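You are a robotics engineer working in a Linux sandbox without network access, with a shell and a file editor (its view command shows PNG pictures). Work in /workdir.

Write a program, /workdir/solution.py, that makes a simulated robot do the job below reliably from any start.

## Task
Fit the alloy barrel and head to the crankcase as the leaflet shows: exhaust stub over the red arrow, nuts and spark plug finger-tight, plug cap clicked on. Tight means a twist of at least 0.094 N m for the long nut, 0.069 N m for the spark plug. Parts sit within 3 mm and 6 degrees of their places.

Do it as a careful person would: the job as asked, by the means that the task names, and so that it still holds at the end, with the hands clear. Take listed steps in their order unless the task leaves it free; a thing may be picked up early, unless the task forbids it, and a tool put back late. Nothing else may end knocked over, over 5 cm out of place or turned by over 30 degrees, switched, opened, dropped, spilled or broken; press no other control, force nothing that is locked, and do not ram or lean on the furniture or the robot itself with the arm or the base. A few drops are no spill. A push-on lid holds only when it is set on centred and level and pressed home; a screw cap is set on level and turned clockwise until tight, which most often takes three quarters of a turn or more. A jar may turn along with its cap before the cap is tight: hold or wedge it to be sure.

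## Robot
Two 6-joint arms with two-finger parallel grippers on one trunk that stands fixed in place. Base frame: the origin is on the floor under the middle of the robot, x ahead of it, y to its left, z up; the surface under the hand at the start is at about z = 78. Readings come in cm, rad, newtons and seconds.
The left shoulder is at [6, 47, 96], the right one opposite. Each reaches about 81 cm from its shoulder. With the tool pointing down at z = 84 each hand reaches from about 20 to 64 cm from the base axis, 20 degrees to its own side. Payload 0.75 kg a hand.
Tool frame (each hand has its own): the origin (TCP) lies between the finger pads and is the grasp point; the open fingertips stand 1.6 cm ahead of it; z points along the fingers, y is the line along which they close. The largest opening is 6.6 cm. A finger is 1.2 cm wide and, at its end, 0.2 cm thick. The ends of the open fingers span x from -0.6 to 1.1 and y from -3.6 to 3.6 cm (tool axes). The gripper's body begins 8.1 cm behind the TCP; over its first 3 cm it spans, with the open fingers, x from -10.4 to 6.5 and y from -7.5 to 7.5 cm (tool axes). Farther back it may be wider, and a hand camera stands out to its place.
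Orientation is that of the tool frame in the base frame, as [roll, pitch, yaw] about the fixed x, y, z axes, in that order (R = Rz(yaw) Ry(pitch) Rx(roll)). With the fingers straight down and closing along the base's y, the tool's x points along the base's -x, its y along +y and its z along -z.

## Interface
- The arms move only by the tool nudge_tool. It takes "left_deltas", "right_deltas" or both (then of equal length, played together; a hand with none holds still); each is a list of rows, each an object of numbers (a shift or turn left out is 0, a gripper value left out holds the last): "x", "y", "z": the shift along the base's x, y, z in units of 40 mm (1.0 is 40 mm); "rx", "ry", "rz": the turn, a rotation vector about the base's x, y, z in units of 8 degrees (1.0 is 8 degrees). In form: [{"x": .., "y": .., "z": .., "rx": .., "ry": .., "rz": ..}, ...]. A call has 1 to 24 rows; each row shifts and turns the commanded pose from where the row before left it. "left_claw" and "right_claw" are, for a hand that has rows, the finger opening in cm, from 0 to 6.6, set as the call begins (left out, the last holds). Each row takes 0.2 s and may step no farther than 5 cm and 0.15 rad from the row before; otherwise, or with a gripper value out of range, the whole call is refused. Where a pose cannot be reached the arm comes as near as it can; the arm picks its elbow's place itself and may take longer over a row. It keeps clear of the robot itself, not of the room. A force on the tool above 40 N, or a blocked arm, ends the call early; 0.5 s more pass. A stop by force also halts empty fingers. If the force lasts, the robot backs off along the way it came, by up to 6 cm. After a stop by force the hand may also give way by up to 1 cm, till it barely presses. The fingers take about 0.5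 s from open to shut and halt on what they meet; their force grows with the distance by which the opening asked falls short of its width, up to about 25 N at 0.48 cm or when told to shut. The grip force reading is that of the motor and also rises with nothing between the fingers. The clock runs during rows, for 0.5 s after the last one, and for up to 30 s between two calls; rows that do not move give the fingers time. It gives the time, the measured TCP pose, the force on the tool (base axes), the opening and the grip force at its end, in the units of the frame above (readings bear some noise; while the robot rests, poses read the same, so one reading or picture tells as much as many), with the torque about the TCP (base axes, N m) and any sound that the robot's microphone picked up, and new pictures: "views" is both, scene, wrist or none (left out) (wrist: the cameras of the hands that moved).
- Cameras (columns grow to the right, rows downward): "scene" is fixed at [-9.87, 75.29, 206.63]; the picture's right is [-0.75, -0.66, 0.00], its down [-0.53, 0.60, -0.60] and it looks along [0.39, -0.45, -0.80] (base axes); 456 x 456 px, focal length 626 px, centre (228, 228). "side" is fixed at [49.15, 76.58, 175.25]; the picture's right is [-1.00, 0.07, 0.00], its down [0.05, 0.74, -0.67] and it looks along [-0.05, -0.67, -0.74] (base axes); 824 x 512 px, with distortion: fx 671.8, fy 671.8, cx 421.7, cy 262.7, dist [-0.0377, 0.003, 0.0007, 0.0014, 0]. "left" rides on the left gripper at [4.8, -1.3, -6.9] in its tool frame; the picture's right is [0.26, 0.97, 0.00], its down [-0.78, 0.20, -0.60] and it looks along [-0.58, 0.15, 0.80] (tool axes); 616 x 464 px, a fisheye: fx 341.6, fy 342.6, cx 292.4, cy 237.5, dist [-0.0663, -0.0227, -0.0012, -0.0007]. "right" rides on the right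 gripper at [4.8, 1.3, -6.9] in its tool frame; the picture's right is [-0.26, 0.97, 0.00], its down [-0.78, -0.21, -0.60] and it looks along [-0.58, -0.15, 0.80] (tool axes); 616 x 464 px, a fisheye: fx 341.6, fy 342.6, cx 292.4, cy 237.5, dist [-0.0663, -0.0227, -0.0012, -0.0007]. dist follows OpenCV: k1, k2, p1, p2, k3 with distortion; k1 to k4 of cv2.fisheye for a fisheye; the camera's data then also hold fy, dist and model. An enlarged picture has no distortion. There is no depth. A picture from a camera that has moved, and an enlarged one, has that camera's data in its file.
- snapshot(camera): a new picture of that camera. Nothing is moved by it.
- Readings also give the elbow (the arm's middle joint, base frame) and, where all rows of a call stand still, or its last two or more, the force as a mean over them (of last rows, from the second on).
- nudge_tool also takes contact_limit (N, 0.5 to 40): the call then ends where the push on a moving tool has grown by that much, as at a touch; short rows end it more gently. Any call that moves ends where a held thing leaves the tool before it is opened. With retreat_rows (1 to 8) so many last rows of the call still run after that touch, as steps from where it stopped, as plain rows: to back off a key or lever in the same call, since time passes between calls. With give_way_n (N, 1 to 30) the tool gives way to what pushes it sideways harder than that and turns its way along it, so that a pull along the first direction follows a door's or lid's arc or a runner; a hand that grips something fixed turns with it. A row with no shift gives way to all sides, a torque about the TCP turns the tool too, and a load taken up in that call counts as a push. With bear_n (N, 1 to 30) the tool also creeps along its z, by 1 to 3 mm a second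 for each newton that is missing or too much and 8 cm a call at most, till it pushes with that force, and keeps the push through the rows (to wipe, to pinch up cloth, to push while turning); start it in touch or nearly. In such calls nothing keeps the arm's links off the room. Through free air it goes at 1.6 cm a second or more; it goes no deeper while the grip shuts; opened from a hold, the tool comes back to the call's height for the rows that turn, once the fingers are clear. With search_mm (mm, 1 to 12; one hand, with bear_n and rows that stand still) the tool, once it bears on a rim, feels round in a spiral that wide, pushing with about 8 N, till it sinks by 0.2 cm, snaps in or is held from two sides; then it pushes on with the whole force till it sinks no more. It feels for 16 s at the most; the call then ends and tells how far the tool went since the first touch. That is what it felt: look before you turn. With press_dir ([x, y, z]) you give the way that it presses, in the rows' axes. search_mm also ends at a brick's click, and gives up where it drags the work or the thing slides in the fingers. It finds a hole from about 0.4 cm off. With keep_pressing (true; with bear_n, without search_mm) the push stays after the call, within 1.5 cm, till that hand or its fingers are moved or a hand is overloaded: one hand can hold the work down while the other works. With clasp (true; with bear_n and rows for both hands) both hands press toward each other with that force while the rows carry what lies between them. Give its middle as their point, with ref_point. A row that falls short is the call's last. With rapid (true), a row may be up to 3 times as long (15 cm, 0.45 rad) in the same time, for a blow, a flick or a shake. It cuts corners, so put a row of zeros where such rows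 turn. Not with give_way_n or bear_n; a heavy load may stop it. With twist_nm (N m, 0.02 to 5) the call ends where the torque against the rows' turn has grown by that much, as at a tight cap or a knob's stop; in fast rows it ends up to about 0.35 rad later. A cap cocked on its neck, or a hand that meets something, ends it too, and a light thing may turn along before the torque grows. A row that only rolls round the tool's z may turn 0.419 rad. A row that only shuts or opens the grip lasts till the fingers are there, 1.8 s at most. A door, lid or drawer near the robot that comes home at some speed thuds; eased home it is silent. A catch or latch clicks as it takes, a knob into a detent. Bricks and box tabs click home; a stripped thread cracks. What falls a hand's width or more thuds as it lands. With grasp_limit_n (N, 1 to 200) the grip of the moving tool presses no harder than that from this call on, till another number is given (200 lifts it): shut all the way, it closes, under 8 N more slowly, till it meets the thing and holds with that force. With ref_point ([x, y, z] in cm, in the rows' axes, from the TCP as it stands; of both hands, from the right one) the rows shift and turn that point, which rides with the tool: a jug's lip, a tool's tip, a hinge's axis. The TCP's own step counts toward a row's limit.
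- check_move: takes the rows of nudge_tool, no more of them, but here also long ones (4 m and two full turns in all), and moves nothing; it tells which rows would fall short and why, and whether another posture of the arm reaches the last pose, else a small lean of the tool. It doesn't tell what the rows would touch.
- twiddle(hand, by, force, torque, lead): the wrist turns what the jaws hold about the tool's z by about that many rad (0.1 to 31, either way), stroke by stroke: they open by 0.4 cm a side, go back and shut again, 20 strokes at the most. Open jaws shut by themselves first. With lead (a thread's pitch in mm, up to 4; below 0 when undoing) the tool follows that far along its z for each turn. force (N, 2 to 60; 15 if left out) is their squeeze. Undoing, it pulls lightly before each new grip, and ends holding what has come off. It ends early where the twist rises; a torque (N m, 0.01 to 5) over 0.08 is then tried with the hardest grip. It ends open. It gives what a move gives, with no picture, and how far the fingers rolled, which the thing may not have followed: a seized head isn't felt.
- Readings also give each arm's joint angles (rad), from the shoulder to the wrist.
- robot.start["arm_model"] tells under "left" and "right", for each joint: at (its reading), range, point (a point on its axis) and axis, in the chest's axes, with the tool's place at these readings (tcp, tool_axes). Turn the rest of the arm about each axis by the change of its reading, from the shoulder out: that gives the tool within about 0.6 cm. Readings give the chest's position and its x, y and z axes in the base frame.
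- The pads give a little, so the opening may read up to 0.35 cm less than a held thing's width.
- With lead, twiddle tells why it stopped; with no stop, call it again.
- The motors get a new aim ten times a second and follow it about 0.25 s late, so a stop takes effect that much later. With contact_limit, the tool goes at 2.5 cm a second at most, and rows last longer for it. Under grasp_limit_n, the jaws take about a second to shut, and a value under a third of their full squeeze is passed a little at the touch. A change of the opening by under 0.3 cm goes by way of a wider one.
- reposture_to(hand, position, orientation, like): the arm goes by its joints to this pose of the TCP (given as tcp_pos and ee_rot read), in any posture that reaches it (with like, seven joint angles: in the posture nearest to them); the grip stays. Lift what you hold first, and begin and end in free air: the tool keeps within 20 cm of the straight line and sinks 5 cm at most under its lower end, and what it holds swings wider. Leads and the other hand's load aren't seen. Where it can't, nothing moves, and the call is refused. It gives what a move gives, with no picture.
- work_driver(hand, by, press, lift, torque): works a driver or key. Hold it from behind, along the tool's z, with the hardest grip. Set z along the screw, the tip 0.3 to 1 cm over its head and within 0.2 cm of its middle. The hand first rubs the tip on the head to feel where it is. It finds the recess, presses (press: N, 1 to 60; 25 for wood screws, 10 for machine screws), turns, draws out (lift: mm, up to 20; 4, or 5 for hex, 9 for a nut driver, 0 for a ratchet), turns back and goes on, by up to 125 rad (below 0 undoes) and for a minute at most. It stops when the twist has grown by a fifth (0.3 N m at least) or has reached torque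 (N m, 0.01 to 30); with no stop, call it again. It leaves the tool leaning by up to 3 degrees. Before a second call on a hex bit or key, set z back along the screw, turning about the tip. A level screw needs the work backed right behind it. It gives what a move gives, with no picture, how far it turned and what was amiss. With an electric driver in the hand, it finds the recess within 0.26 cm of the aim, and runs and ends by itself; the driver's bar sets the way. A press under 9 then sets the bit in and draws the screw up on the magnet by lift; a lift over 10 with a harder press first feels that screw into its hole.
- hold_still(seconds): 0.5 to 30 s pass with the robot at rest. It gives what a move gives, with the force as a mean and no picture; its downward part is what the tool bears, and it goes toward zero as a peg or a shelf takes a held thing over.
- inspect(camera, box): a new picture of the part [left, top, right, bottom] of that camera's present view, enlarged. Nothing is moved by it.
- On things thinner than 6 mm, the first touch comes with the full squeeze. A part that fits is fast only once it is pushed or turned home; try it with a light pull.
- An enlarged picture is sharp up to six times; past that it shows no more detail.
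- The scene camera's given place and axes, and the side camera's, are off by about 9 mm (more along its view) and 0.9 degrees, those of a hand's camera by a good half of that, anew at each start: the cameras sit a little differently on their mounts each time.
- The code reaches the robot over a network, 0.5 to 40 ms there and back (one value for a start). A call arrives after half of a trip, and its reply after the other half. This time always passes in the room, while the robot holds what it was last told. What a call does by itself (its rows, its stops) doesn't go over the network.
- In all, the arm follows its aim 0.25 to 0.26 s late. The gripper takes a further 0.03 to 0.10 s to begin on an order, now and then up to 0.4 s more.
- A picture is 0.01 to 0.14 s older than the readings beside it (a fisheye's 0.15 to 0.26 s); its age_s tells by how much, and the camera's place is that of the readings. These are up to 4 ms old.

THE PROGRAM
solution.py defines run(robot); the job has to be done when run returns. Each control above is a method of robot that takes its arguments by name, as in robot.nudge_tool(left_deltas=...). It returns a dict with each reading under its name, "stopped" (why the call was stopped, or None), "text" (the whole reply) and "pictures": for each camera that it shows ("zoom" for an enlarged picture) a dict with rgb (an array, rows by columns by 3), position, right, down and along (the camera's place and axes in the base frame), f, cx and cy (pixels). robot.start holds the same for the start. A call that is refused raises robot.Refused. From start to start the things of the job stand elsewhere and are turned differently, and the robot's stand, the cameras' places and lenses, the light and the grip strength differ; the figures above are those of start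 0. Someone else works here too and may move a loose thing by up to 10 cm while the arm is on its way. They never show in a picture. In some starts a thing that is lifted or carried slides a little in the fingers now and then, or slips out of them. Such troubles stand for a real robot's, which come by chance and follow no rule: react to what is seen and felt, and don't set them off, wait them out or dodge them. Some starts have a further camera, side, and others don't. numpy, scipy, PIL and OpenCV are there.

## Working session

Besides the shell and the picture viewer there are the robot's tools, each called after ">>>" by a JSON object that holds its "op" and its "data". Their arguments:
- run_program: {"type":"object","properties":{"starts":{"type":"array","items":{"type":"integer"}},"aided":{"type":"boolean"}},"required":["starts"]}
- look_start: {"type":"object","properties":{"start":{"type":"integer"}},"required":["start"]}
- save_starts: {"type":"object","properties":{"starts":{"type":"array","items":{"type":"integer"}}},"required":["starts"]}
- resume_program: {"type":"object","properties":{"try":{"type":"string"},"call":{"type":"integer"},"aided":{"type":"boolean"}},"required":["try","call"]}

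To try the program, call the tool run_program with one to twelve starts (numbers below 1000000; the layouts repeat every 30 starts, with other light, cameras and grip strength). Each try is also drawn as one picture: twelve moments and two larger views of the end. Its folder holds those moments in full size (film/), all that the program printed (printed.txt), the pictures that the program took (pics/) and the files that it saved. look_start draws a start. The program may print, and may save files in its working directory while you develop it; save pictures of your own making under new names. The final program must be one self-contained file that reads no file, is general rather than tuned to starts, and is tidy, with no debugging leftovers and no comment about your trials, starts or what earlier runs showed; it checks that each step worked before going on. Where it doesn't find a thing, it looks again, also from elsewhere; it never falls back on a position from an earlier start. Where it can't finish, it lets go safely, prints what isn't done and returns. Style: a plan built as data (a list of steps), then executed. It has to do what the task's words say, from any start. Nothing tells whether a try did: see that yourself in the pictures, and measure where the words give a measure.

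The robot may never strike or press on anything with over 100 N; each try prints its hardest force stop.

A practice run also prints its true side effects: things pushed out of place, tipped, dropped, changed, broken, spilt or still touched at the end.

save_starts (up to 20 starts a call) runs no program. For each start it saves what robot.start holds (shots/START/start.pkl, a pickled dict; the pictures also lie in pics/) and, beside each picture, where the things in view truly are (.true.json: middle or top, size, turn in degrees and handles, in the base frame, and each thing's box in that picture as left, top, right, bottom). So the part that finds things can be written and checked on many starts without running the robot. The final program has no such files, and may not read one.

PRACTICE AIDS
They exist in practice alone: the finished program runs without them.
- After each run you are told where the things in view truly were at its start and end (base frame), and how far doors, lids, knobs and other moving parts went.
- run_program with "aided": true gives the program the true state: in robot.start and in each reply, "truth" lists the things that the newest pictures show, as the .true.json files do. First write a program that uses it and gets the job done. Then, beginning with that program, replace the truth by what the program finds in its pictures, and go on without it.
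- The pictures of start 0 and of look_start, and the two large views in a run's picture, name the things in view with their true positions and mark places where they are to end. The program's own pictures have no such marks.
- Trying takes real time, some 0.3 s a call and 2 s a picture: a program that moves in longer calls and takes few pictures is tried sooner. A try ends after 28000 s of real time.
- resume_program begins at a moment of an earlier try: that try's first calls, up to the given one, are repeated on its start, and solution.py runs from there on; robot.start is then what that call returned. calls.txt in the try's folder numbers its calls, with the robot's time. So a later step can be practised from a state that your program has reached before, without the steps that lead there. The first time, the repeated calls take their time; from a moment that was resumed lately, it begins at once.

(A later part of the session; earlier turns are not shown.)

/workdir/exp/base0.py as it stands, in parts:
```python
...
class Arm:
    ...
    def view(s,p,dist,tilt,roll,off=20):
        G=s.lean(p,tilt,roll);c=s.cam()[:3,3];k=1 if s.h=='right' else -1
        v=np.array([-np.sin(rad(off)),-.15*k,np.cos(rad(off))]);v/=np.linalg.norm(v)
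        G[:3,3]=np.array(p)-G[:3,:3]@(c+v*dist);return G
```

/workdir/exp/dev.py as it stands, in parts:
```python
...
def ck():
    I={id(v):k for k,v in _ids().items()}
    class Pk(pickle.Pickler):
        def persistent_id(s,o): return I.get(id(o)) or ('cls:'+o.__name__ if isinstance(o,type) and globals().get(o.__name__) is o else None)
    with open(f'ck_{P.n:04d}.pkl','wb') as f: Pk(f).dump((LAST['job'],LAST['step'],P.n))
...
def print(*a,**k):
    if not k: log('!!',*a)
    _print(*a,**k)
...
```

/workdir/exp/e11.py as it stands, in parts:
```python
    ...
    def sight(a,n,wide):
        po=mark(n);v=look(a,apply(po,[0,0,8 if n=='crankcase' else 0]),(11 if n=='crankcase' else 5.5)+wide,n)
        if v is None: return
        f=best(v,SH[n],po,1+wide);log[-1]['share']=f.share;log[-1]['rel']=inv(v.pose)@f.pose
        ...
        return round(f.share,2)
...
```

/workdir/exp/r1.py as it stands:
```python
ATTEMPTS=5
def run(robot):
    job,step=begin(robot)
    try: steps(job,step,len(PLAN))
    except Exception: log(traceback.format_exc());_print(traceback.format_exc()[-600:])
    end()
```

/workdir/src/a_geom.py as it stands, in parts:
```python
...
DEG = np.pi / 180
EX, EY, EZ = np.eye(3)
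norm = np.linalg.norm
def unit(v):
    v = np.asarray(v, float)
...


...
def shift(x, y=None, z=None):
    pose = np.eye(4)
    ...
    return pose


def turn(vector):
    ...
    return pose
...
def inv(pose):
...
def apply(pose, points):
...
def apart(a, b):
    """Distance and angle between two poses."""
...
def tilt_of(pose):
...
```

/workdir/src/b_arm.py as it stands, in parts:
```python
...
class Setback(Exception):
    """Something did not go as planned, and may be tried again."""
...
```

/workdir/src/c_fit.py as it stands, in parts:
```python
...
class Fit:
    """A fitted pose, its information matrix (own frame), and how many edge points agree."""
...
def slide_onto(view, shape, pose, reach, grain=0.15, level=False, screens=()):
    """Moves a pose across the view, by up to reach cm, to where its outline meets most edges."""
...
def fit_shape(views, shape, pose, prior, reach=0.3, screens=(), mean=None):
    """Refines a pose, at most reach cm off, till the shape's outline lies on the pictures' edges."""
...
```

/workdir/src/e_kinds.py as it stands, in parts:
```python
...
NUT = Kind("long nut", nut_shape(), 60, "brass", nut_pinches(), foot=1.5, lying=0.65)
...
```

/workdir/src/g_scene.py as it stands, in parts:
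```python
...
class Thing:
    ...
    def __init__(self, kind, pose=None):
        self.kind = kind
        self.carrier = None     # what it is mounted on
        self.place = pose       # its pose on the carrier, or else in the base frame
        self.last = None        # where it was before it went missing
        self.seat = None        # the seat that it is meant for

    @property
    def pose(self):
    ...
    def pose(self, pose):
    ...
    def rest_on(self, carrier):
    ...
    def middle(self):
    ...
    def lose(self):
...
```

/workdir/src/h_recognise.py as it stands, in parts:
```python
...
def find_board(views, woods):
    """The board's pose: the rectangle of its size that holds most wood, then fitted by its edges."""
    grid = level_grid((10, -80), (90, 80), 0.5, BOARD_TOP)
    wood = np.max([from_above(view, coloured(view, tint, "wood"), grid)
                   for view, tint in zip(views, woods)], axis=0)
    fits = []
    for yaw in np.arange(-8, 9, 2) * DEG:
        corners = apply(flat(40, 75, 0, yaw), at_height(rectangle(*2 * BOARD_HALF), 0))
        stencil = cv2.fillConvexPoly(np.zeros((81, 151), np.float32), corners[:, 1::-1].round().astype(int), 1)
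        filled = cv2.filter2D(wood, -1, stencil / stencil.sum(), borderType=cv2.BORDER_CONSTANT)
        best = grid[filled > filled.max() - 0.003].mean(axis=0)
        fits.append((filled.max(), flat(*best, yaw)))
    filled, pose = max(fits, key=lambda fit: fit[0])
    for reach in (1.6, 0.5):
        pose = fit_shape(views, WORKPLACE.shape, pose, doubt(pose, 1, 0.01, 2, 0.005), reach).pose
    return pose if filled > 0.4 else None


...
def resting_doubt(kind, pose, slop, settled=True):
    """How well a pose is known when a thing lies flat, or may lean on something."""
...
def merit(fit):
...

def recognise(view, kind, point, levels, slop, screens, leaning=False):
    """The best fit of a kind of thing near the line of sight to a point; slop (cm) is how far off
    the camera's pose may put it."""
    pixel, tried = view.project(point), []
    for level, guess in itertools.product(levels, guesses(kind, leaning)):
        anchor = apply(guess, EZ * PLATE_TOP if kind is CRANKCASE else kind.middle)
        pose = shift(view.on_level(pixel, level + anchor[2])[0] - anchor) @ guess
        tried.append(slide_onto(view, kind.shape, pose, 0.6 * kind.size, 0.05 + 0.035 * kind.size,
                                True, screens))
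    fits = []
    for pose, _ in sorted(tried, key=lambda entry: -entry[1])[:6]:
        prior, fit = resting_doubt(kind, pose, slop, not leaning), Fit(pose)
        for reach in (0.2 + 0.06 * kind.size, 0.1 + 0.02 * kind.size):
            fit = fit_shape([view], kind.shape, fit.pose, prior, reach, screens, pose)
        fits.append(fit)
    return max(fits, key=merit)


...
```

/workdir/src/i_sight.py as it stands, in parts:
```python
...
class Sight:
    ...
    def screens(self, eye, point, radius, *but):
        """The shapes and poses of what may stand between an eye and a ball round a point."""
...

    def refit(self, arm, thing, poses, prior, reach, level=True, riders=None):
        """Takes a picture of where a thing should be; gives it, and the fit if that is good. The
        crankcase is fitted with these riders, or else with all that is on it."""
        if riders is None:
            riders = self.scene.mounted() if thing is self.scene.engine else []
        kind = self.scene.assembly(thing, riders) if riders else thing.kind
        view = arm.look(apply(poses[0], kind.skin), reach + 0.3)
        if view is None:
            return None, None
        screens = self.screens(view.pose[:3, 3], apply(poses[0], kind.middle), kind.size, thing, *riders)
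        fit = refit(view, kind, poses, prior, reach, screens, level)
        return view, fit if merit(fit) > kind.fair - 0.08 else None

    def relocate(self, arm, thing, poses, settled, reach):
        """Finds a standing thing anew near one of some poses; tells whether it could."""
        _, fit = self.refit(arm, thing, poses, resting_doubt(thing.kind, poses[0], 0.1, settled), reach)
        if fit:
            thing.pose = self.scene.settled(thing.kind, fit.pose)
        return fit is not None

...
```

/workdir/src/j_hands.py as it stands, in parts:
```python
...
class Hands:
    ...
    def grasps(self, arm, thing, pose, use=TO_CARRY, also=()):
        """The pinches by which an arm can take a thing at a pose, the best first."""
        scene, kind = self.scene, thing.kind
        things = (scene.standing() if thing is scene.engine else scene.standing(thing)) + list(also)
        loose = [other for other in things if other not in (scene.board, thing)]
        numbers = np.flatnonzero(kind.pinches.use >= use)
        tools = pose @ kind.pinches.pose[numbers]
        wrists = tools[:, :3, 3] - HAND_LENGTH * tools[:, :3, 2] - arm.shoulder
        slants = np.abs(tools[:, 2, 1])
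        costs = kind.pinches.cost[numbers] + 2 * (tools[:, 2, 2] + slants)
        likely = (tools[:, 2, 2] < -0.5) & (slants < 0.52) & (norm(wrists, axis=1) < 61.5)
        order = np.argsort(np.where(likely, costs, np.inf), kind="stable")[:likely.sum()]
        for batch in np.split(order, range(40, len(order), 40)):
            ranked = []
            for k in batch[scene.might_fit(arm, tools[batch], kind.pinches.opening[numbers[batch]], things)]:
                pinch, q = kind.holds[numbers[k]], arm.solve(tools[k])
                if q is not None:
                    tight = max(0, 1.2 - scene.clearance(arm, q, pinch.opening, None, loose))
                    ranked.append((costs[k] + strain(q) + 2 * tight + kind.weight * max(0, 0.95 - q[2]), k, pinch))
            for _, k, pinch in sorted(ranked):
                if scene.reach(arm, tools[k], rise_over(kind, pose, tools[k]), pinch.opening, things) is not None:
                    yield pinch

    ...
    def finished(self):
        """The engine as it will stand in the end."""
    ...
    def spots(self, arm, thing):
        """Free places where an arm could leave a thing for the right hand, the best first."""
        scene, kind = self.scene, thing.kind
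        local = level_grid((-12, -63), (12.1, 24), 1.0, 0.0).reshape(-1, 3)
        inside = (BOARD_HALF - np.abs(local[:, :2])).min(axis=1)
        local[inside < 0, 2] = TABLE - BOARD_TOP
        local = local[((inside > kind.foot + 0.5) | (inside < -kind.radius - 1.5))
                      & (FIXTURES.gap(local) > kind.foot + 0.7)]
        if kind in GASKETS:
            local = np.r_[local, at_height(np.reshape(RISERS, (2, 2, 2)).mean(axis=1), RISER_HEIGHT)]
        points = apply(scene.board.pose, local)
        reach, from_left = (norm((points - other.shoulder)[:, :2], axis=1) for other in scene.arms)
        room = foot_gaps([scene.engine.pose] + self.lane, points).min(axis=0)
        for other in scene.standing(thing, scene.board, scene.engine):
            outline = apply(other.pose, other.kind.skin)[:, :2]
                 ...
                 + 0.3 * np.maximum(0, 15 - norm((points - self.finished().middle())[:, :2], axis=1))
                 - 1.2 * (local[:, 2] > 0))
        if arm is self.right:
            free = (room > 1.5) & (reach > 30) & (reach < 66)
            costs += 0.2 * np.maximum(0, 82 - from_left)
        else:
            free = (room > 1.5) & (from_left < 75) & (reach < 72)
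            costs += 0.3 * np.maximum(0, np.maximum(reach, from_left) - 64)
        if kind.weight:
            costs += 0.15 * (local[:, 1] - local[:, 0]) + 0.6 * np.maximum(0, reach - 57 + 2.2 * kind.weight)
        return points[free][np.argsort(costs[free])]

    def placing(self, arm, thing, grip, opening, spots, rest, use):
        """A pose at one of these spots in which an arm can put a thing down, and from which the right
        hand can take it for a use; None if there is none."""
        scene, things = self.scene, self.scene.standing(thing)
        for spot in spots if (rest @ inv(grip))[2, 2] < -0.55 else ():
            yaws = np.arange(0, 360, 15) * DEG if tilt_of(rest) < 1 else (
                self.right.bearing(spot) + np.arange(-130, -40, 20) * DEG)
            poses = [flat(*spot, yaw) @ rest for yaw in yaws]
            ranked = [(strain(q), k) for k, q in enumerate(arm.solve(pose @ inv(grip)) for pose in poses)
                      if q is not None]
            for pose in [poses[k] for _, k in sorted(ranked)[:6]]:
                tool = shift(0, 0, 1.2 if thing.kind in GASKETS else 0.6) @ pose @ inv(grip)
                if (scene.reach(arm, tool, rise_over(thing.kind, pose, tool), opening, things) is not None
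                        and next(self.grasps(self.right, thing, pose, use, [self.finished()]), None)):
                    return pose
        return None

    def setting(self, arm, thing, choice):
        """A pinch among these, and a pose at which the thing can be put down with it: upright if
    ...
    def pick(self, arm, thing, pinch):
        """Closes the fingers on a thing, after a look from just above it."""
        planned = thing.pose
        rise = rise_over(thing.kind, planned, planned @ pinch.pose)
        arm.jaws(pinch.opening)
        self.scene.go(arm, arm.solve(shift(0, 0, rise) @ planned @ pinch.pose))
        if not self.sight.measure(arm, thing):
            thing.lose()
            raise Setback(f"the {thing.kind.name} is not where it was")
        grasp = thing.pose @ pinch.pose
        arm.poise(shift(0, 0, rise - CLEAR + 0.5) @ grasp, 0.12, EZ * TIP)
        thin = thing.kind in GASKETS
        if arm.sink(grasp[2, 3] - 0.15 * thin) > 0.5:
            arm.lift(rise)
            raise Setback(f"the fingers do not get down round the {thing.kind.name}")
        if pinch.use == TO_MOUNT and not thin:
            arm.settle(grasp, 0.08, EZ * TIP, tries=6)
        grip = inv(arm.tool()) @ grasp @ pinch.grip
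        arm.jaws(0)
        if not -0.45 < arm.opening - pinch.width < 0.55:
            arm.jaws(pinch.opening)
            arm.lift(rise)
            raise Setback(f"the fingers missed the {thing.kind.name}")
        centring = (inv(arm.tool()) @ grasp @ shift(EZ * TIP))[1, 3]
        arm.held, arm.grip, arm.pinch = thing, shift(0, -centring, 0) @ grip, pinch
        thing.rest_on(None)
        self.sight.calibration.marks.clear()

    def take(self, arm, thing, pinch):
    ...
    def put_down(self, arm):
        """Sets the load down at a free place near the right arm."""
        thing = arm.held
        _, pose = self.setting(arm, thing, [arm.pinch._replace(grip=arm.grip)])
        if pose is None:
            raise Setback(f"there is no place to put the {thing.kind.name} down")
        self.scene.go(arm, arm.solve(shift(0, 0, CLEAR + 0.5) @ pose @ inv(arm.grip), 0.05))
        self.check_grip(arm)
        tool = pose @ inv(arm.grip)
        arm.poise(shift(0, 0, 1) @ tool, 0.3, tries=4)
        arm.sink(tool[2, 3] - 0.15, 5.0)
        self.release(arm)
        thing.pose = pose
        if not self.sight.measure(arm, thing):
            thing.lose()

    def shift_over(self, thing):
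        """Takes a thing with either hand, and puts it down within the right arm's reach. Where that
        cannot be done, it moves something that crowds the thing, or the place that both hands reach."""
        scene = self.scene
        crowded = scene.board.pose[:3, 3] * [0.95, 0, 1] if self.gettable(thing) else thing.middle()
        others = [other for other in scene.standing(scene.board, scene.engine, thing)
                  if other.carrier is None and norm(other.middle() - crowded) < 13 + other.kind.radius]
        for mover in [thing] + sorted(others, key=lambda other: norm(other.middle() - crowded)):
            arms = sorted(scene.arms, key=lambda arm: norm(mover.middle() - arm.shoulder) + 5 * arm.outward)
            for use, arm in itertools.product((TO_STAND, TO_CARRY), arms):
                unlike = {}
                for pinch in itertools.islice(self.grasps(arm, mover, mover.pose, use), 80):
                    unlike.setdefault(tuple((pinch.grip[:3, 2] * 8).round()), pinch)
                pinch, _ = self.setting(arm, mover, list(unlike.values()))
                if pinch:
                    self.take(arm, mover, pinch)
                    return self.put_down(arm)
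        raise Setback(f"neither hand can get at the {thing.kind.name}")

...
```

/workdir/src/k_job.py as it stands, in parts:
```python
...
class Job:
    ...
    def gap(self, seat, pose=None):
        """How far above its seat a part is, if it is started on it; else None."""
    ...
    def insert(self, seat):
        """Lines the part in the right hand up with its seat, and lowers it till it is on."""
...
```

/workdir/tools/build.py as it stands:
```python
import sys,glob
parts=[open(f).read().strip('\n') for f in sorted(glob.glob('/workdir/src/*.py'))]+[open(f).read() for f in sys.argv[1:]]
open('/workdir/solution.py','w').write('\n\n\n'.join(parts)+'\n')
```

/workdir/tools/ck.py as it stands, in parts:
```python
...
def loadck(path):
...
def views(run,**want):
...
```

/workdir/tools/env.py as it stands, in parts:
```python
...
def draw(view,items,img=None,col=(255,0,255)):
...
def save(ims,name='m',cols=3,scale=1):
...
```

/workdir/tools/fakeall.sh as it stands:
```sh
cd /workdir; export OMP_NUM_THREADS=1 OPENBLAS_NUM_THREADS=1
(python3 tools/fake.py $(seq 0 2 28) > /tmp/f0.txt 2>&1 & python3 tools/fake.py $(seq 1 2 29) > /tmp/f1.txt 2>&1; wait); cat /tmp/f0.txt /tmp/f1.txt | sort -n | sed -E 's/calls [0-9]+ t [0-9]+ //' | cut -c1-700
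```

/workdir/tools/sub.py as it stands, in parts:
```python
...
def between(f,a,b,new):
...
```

```bash
cd /workdir; export OMP_NUM_THREADS=1 OPENBLAS_NUM_THREADS=1; cat > /tmp/e2.py <<'E'
import sys;sys.path.insert(0,'tools');from sub import *
sub('j',"(inside < -kind.radius - 1.5))","(inside < -min(kind.radius, 5) - 1.5))")
sub('j',"""        if kind.weight:
            costs += 0.15 * (local[:, 1] - local[:, 0]) + 0.6 * np.maximum(0, reach - 57 + 2.2 * kind.weight)
""","""        costs += kind.weight * (0.03 * local[:, 1] + 0.1 * np.maximum(0, reach - 38))
""")
E
python3 /tmp/e2.py; python3 tools/fake.py 25 12; cat tools/ck.py tools/env.py; grep -n "long nut.*t5[0-9]\|long nut.*t4[0-9]" runs/034_start318/log.txt | cut -c1-220
```

```text
25 ok cpu 14 calls 516 t 750 R:barrel(62,-36)L10>(43,-57) R:head(43,-29)L0>(55,-50) R:nut(56,-21)L7>(55,-62) R:crankc(59,-11)L30>(58,-20) R:crankc(57,-19)L30>(55,-28) R:crankc(55,-28)L30>(48,-31) R:gasket(46,6)L20! R:barrel(43,-57)L0! L:gasket(60,6)L40>(46,6) R:gasket(46,6)L20! R:head(55,-50)L0! R:nut(55,-62)L0 R:nut(42,-4)L0 L:nut(54,15)L15>(43,-5) R:nut(43,-5)L0 L:nut(66,14)L30>(43,-5) R:nut(43,-5)L0 R:plug(39,4)L15>(56,-18) R:plug(56,-18)L0 L:cap(61,14)L22>(43,-6) R:cap(43,-6)L0!
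12 ok cpu 16 calls 486 t 707 R:barrel(61,-34)L0>(42,-59) R:head(44,-37)L0>(53,-72) R:nut(45,-17)L7>(43,-45) R:crankc(54,-11)L30>(54,-20) R:crankc(52,-19)L30>(51,-28) R:crankc(51,-28)L30>(48,-28) R:gasket(41,6)L20! R:barrel(42,-59)L0! R:gasket(55,6)L40>(54,-49) R:gasket(54,-49)L0! R:head(53,-72)L0! R:nut(43,-45)L0 R:nut(34,-13)L0 R:nut(32,-5)L0 R:nut(38,-7)L0 L:plug(49,23)L15>(43,-5) R:plug(43,-5)L0 L:cap(40,17)L7>(43,-2) R:cap(43,-2)L0!
exec(open('/workdir/tools/env.py').read())
def loadck(path):
    I={**{k.name:k for k in PARTS+[CRANKCASE,WORKPLACE]},'robot':None,**{f'seat{i}':s[2] for i,s in reversed(list(enumerate(PLAN))) if len(s)>2}}
    class Un(pickle.Unpickler):
        def persistent_load(s,k): return globals()[k[4:]] if k.startswith('cls:') else I[k]
    return Un(open(path,'rb')).load()[0]
def records(p):
    f=open(p,'rb')
    while f.peek(1): yield pickle.load(f)
def views(run,**want):
    out=[]
    for z in records(run+'/views.pkl'):
        if all(z.get(k)==v for k,v in want.items()):
            v=View(dict(rgb=cv2.imdecode(z['jpg'],1),f=z['f'],cx=z['cx'],cy=z['cy']),z['pose'],[(fingers(z['w']),z['tool'])] if 'tool' in z else []);v.z=z;out.append(v)
    return out
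import sys,pickle,glob,json,time
for _f in sorted(glob.glob('/workdir/src/*.py')): exec(compile(open(_f).read(),_f,'exec'))
np.set_printoptions(suppress=True,linewidth=190,precision=2)
def campose(z): return frame(z['position'],z['along'],z['right'])
def draw(view,items,img=None,col=(255,0,255)):
    img=view.rgb.copy() if img is None else img
    for sh,po in items:
        _,px,n=view.outline(sh,po)
        for p in px: cv2.circle(img,tuple(np.round(p*16).astype(int)),16,col,-1,cv2.LINE_AA,4)
    return img
def save(ims,name='m',cols=3,scale=1):
    ims=[cv2.resize(i,(int(616*scale),int(616*scale)),interpolation=cv2.INTER_AREA) for i in ims]
    cols=min(cols,len(ims))
    while len(ims)%cols: ims.append(0*ims[0])
    cv2.imwrite(f'/workdir/pics/{name}.png',np.vstack([np.hstack(ims[i:i+cols]) for i in range(0,len(ims),cols)])[...,::-1])
def plot(panels,name='p',W=1400,H=150):
    out=[]
    for title,curves in panels:
        im=np.full((H,W,3),255,np.uint8);xs=np.concatenate([c[0] for c in curves]);ys=np.concatenate([c[1] for c in curves])
        x0,x1,y0,y1=xs.min(),xs.max(),ys.min(),ys.max()+1e-9
        for (x,y),col in zip(curves,[(200,0,0),(0,0,220),(0,150,0),(0,0,0)]):
            P=np.c_[(np.array(x)-x0)/(x1-x0)*(W-20)+10,H-8-(np.array(y)-y0)/(y1-y0)*(H-16)].astype(np.int32)
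            cv2.polylines(im,[P],False,col,1,cv2.LINE_AA)
            for p in P: cv2.circle(im,tuple(map(int,p)),2,col,-1)
        cv2.putText(im,f'{title} [{y0:.2f},{y1:.2f}]',(5,14),0,.45,(0,0,0),1);im[-1]=128;out.append(im)
    cv2.imwrite(f'/workdir/pics/{name}.png',np.vstack(out))
import inspect as _i
from scipy.spatial import cKDTree
def bundle(fn,groups,fixed=(),iters=8,sig0=4,**init):
    """groups: list of [views,pose,prior]; fn(view,**par)"""
    par={k:v.default for k,v in list(_i.signature(fn).parameters.items())[1:]};par.update(init)
    names=[k for k in par if k not in fixed];n=len(names);means=[g[1].copy() for g in groups];N=n+6*len(groups)
    for it in range(iters):
        sig=max(.9,sig0*.7**it);H=np.zeros((N,N));H[:n,:n]=30*np.eye(n);g0=np.zeros(N);rows=[]
        for i,(views,po,prior) in enumerate(groups):
            sl=slice(n+6*i,n+6*i+6);H[sl,sl]=prior;g0[sl]=-prior@six_of(inv(means[i])@po)
            for v in views:
                pts,px,nr=v.outline(fn(v,**par),po)
                if len(pts)<5: continue
                J=np.zeros((len(pts),N));J[:,sl]=edge_rates(v,po,pts,nr)
                for j,k in enumerate(names):
                    p2,px2,_=v.outline(fn(v,**{**par,k:par[k]+1e-6}),po)
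                    if len(p2)!=len(pts):
                        d,ix=cKDTree(p2).query(pts);px2=np.where(d[:,None]<1e-4,px2[ix],px)
                    J[:,j]=((px2-px)*nr).sum(1)/1e-6
                o,s=v.edges_near(px,nr,int(2.5*sig+2));rows.append((J,o,s))
        J,o,s=map(np.concatenate,zip(*rows));x=np.zeros(N)
        for _ in range(8):
            m=s*np.exp(-.5*((o-(J@x)[:,None])/sig)**2);m/=m.sum(1,keepdims=True)+.1
            A=J.T@(J*m.sum(1,keepdims=True))/sig**2+H;x=np.linalg.solve(A,J.T@(m*o).sum(1)/sig**2+g0)
        for j,k in enumerate(names): par[k]+=x[j]
        for i,g in enumerate(groups): g[1]=g[1]@pose_of(x[n+6*i:n+6*i+6])
    sd=np.sqrt(np.diag(np.linalg.inv(A)))
    print(fn.__name__,', '.join(f'{k}={par[k]:.3f}'+(f'(±{sd[j]:.2f})' if sd[j]>.015 else '') for j,k in enumerate(names)),'match',m.sum(1).mean().round(2))
    return par,np.array([six_of(inv(a)@g[1]) for a,g in zip(means,groups)])*[1,1,1,57.3,57.3,57.3]
RUNS=['/workdir/runs/010_start121']+sorted(glob.glob('/workdir/runs/011_start*'))
def load(run):
    D=pickle.load(open(run+'/log.pkl','rb'));A={}
    for side,(sh,mount,err) in D['arms'].items():
        a=Arm.__new__(Arm);a.side=side;a.outward=1 if side=='left' else -1;a.shoulder,a.mount,a.errors=sh,mount,err;A[side]=a
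    D['A']=A
    T={t['name']:t for t in D['truth']};n=[k for k in D['marks'] if not T[k].get('tilt')]
    P=np.array([D['marks'][k][0][:2,3] for k in n]);Q=np.array([T[k]['centre'][:2] for k in n]);p,q=P-P.mean(0),Q-Q.mean(0)
    yaw=np.arctan2((p[:,0]*q[:,1]-p[:,1]*q[:,0]).sum(),(p*q).sum());D['G']=flat(*Q.mean(0),0,yaw)@shift(*-P.mean(0),0)
    return D
def viewof(D,z,true=True):
    a=D['A'][z['hand']];T=(D['G'] if true else np.eye(4))@a.tool(z['q']);return View(z,T@a.eye(),[(fingers(z['w']),T)])
41:[123 191s]    examine r long nut m0.82 n146 True [ 29.34 -13.17  79.09] y66.3 t52.5 | true [29.7, -13.6, 79.5] y-74.0 t54 z[77.8, 81.1]
42:[126 196s]    examine r long nut m0.81 n128 True [ 29.65 -13.12  78.51] y64.7 t40.6 | true [29.7, -13.6, 79.5] y-74.0 t54 z[77.8, 81.1]
305:[825 1044s]  PICK right long nut [ 29.65 -13.12  78.51] y64.7 t40.6 lean 15 use 1 cost 2.6
306:[830 1056s]    refit r long nut m0.90 n99  d [-0.27  0.66 -0.37] [ 3.  12.4 -2.1] [ 29.37 -12.45  78.14] y63.7 t53.2 | true [29.5, -13.6, 79.4] y-85.0 t59 z[77.7, 81.0] 
```

```bash
cd /workdir; export OMP_NUM_THREADS=1 OPENBLAS_NUM_THREADS=1; cat > exp/q9.py <<'E'
exec(open('/workdir/tools/ck.py').read())
j=loadck('runs/034_start318/ck_0825.pkl');sc=j.scene
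V=[v for v in views('runs/034_start318') if v.z['n'] in (123,126,830)]
print(sc.board.pose[:3,3],[v.pose[:3,3] for v in V])
save([draw(v,[(NUT.shape,v.z['fit'][0]@turn(EZ*30*DEG))]) for v in V],'m',3,.8)
E
python3 exp/q9.py; grep -n "def nut_shape" -A8 src/d_shapes.py; grep -n "def gap" -A14 src/a_geom.py
```

```text
[43.66 -5.49 79.19] [array([ 34.55, -23.26, 121.29]), array([ 33.81, -19.97, 115.77]), array([ 31.02, -18.84,  91.84])]
131:def nut_shape():
132-    return hexagon(1.3, 0, 3.0).circle(0.34, 0).circle(0.34, 3.0)
133-
134-
135-def plug_shape():
136-    shape = hexagon(1.6, 1.87, 2.85).cone(0.49, 0, 0.49, 1.25).cone(0.79, 1.25, 0.79, 1.87).circle(0.79, 1.25)
137-    shape.cone(0.56, 2.85, 0.56, 5.3).circle(0.56, 2.85).cone(0.56, 5.3, 0.45, 5.7).circle(0.45, 5.7)
138-    return shape.cone(0.28, 5.7, 0.28, 6.3).circle(0.25, 6.38)
139-
204:    def gap(self, points):
205-        """About how far each point lies outside the shape; negative inside."""
206-        outside = points @ self.planes[:, :3].T + self.planes[:, 3]
207-        return np.maximum.reduceat(outside, self.firsts, axis=1).min(axis=1)
208-
209-    def outline(self, eye):
210-        """Points and tangents of the edges and silhouettes that are seen from the eye."""
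211-        centre, axis, radius, slope = np.split(self.flanks, [3, 6, 7], axis=1)
212-        height = ((eye - centre) * axis).sum(axis=1, keepdims=True)
213-        radial = eye - centre - height * axis
214-        cosine = (radius + slope * height) / np.maximum(norm(radial, axis=1, keepdims=True), 1e-9)
215-        sine = np.sqrt(np.maximum(0, 1 - cosine ** 2))
216-        rows = [self.edges]
217-        for side in (1, -1):
218-            spoke = cosine * unit(radial) + side * sine * np.cross(axis, unit(radial))
```

View /workdir/pics/m.png

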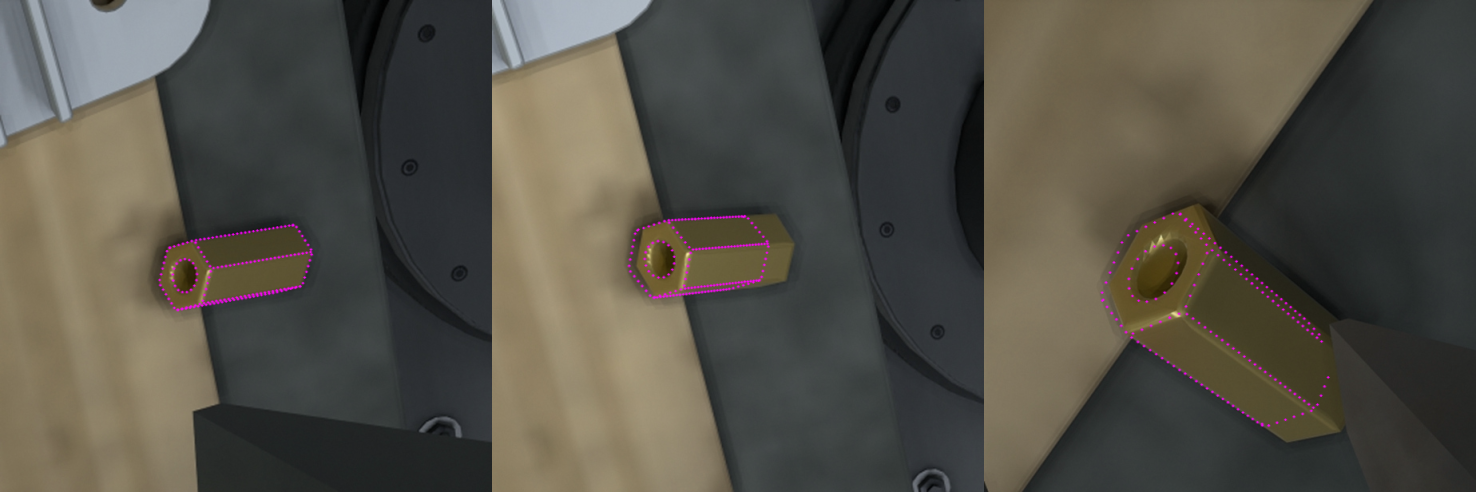

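```bash
cd /workdir; export OMP_NUM_THREADS=1 OPENBLAS_NUM_THREADS=1; cat > /tmp/e3.py <<'E'
import sys;sys.path.insert(0,'tools');from sub import *
sub('h','''def recognise(view, kind, point''','''def landed(kind, pose, ray, screens):
    """The pose, moved along a ray to where the thing just touches what bears it."""
    depths = np.arange(-3, 2, 0.1)
    points = (apply(pose, kind.skin) + depths[:, None, None] * ray).reshape(-1, 3)
    gaps = np.min([shape.gap(apply(inv(place), points)) for shape, place in screens], axis=0)
    free = gaps.reshape(len(depths), -1).min(axis=1) > 0.2
    return shift(ray * min(depths[:-1][free[:-1] & ~free[1:]], key=abs, default=0)) @ pose


def polish(view, kind, pose, prior, widths, screens, leaning):
    """Fits a thing within ever narrower bands. A small one that leans is kept in touch with what
    bears it, since a picture tells little of its distance."""
    fit = Fit(pose)
    for width in widths:
        hold = np.zeros(6)
        if leaning and kind.radius < 2:
            ray = unit(apply(fit.pose, kind.middle) - view.pose[:3, 3])
            pose = fit.pose = landed(kind, fit.pose, ray, screens)
            hold = 100 * np.r_[ray @ pose[:3, :3], np.cross(kind.middle, ray @ pose[:3, :3])]
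        fit = fit_shape([view], kind.shape, fit.pose, prior + np.outer(hold, hold), width, screens, pose)
    return fit


def recognise(view, kind, point''')
between('h','''    fits = []
    for pose, _ in sorted(tried''',None,'''    widths = 0.2 + 0.06 * kind.size, 0.1 + 0.02 * kind.size
    return max((polish(view, kind, pose, resting_doubt(kind, pose, slop, not leaning), widths, screens, leaning)
                for pose, _ in sorted(tried, key=lambda entry: -entry[1])[:6]), key=merit)


def refit(view, kind, poses, prior, reach, screens, level=True, leaning=False):
    """The best fit from some likely poses, each as it is and slid by up to reach cm onto edges."""
    fits, widths = [], (0.15 + 0.015 * kind.size * min(reach, 2), 0.1)
    for pose in poses:
        slid, _ = slide_onto(view, kind.shape, pose, reach, 0.04 + 0.01 * kind.size + 0.03 * reach, level, screens)
        for start in [slid] + [pose] * int(apart(pose, slid)[0] > 0.1):
            fits.append(polish(view, kind, start, prior, widths, screens, leaning))
        if max(map(merit, fits)) > 0.85:
            break
    return max(fits, key=merit)
''')
sub('i','def refit(self, arm, thing, poses, prior, reach, level=True, riders=None):','def refit(self, arm, thing, poses, prior, reach, riders=None, **manner):')
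sub('i','refit(view, kind, poses, prior, reach, screens, level)','refit(view, kind, poses, prior, reach, screens, **manner)')
sub('i','''        _, fit = self.refit(arm, thing, poses, resting_doubt(thing.kind, poses[0], 0.1, settled), reach)
''','''        prior = resting_doubt(thing.kind, poses[0], 0.1, settled)
        _, fit = self.refit(arm, thing, poses, prior, reach, leaning=not settled)
''')
E
python3 /tmp/e3.py; cat > exp/q9.py <<'E'
exec(open('/workdir/tools/ck.py').read())
j=loadck('runs/034_start318/ck_0825.pkl');sc=j.scene
V=[v for v in views('runs/034_start318') if v.z['n'] in (123,126,830)]
nut=min(sc.parts,key=lambda t:norm(t.middle()-[29.6,-13,79]));S=lambda v:j.sight.screens(v.pose[:3,3],nut.middle(),2,nut);F=[]
for v in V[:2]:
    F.append(recognise(v,NUT,np.array([29.7,-13.6,79.5]),[78,79.2],0,S(v),True))
v=V[2];p=F[-1].pose;F.append(refit(v,NUT,[p],resting_doubt(NUT,p,.1,False),1,S(v),leaning=True))
for f in F: print(merit(f),apply(f.pose,NUT.middle),tilt_of(f.pose)/DEG)
save([draw(v,[(NUT.shape,f.pose)]) for v,f in zip(V,F)],'m',3,.5)
E
python3 exp/q9.py
```

```text
0.7728331780055918 [ 29.36 -13.22  79.27] 52.279586957196386
0.8069817522384676 [ 29.42 -13.21  79.33] 52.2614127419386
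0.9737958462218294 [ 29.26 -13.03  79.14] 58.52232528478742
```

```bash
cd /workdir; export OMP_NUM_THREADS=1 OPENBLAS_NUM_THREADS=1; cat > /tmp/e4.py <<'E'
import sys;sys.path.insert(0,'tools');from sub import *
sub('h','.min(axis=1) > 0.2\n    return shift(ray','.min(axis=1) > 0.32\n    return shift(ray')
sub('g','''        self.seat = None        # the seat that it is meant for
''','''        self.seat = None        # the seat that it is meant for
        self.misses = []        # the tool's poses in failed tries to take it
''')
sub('j','''        likely = (tools[:, 2, 2] < -0.5)''','''        for miss in thing.misses:
            costs += 1.5 * (np.abs(tools[:, :3, 1] @ miss[:3, 1]) + tools[:, :3, 2] @ miss[:3, 2] > 1.93)
        likely = (tools[:, 2, 2] < -0.5)''')
sub('j','''        grasp = thing.pose @ pinch.pose
''','''        grasp = thing.pose @ pinch.pose
        thing.misses.append(grasp)
''')
sub('j','''        thing.rest_on(None)
''','''        thing.rest_on(None)
        thing.misses.clear()
''')
sub('j','''        raise Setback(f"neither hand can get at the {thing.kind.name}")''','''        thing.lose()
        raise Setback(f"neither hand can get at the {thing.kind.name}")''')
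sub('j','''    def placing(self, arm, thing, grip, opening, spots, rest, use):
        """A pose at one of these spots in which an arm can put a thing down, and from which the right
        hand can take it for a use; None if there is none."""''','''    def placing(self, arm, thing, grip, opening, spots, rest, use=None):
        """A pose at one of these spots in which an arm can put a thing down, and from which the right
        hand can take it for a use, if one is named; None if there is no such pose."""''')
sub('j','''if tilt_of(rest) < 1 else (''','''if tilt_of(rest) < 1 or use is None else (''')
sub('j','''                        and next(self.grasps(self.right, thing, pose, use, [self.finished()]), None)):''','''                        and (use is None or next(self.grasps(self.right, thing, pose, use, [self.finished()]), None))):''')
sub('j','''        """Sets the load down at a free place near the right arm."""
        thing = arm.held
        _, pose = self.setting(arm, thing, [arm.pinch._replace(grip=arm.grip)])
        if pose is None:
''','''        """Sets the load down at a free place near the right arm; if need be, just as it hangs."""
        thing = arm.held
        _, pose = self.setting(arm, thing, [arm.pinch._replace(grip=arm.grip)])
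        if pose is None:
            hanging = turn(EY * 160 * DEG) @ arm.grip
            points = apply(hanging, thing.kind.skin)
            rest = shift(*-points[:, :2].mean(axis=0), -points[:, 2].min()) @ hanging
            pose = self.placing(arm, thing, arm.grip, arm.pinch.opening, self.spots(arm, thing)[::5], rest)
        if pose is None:
''')
E
python3 /tmp/e4.py; grep -h cpu runs/034_start301/log.txt | tail -14; echo 'for t in [job.scene.engine]+job.scene.parts: t.__dict__.setdefault("misses",[])' > fix.py; bash tools/fakeall.sh | grep -v " ok " | cut -c1-200
```

```text
[0 0s] STEP 0 learn the errors of the arms cpu 1
[107 185s] STEP 1 find the parts cpu 7
[146 225s] STEP 2 draw the crankcase within reach cpu 18
[344 473s] STEP 3 fit the base gasket cpu 25
[429 569s] STEP 4 fit the barrel cpu 27
[484 625s] STEP 5 fit the head gasket cpu 28
[541 689s] STEP 6 fit the head cpu 30
[574 722s] STEP 7 run a long nut down cpu 32
[666 856s] STEP 8 run a long nut down cpu 33
[809 1052s] STEP 9 run a long nut down cpu 39
[923 1212s] STEP 10 run a long nut down cpu 41
[1012 1328s] cpu 58
23 FAIL run a long nut down: neither hand can get at the long nut cpu 14 R:barrel(60,-24)L10>(43,-44) R:head(42,-16)L0>(53,-58) R:nut(40,-25)L0>(49,-34) L:nut(42,7)L0>(38,0) R:crankc(54,4)L38>(53,-5) 
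```

```bash
cd /workdir; python3 tools/build.py exp/dev.py exp/r1.py; df -h . | tail -1; du -sh runs
```

```text
/dev/vda        252G  4.4G   77G   6% /
2.8G	runs
```

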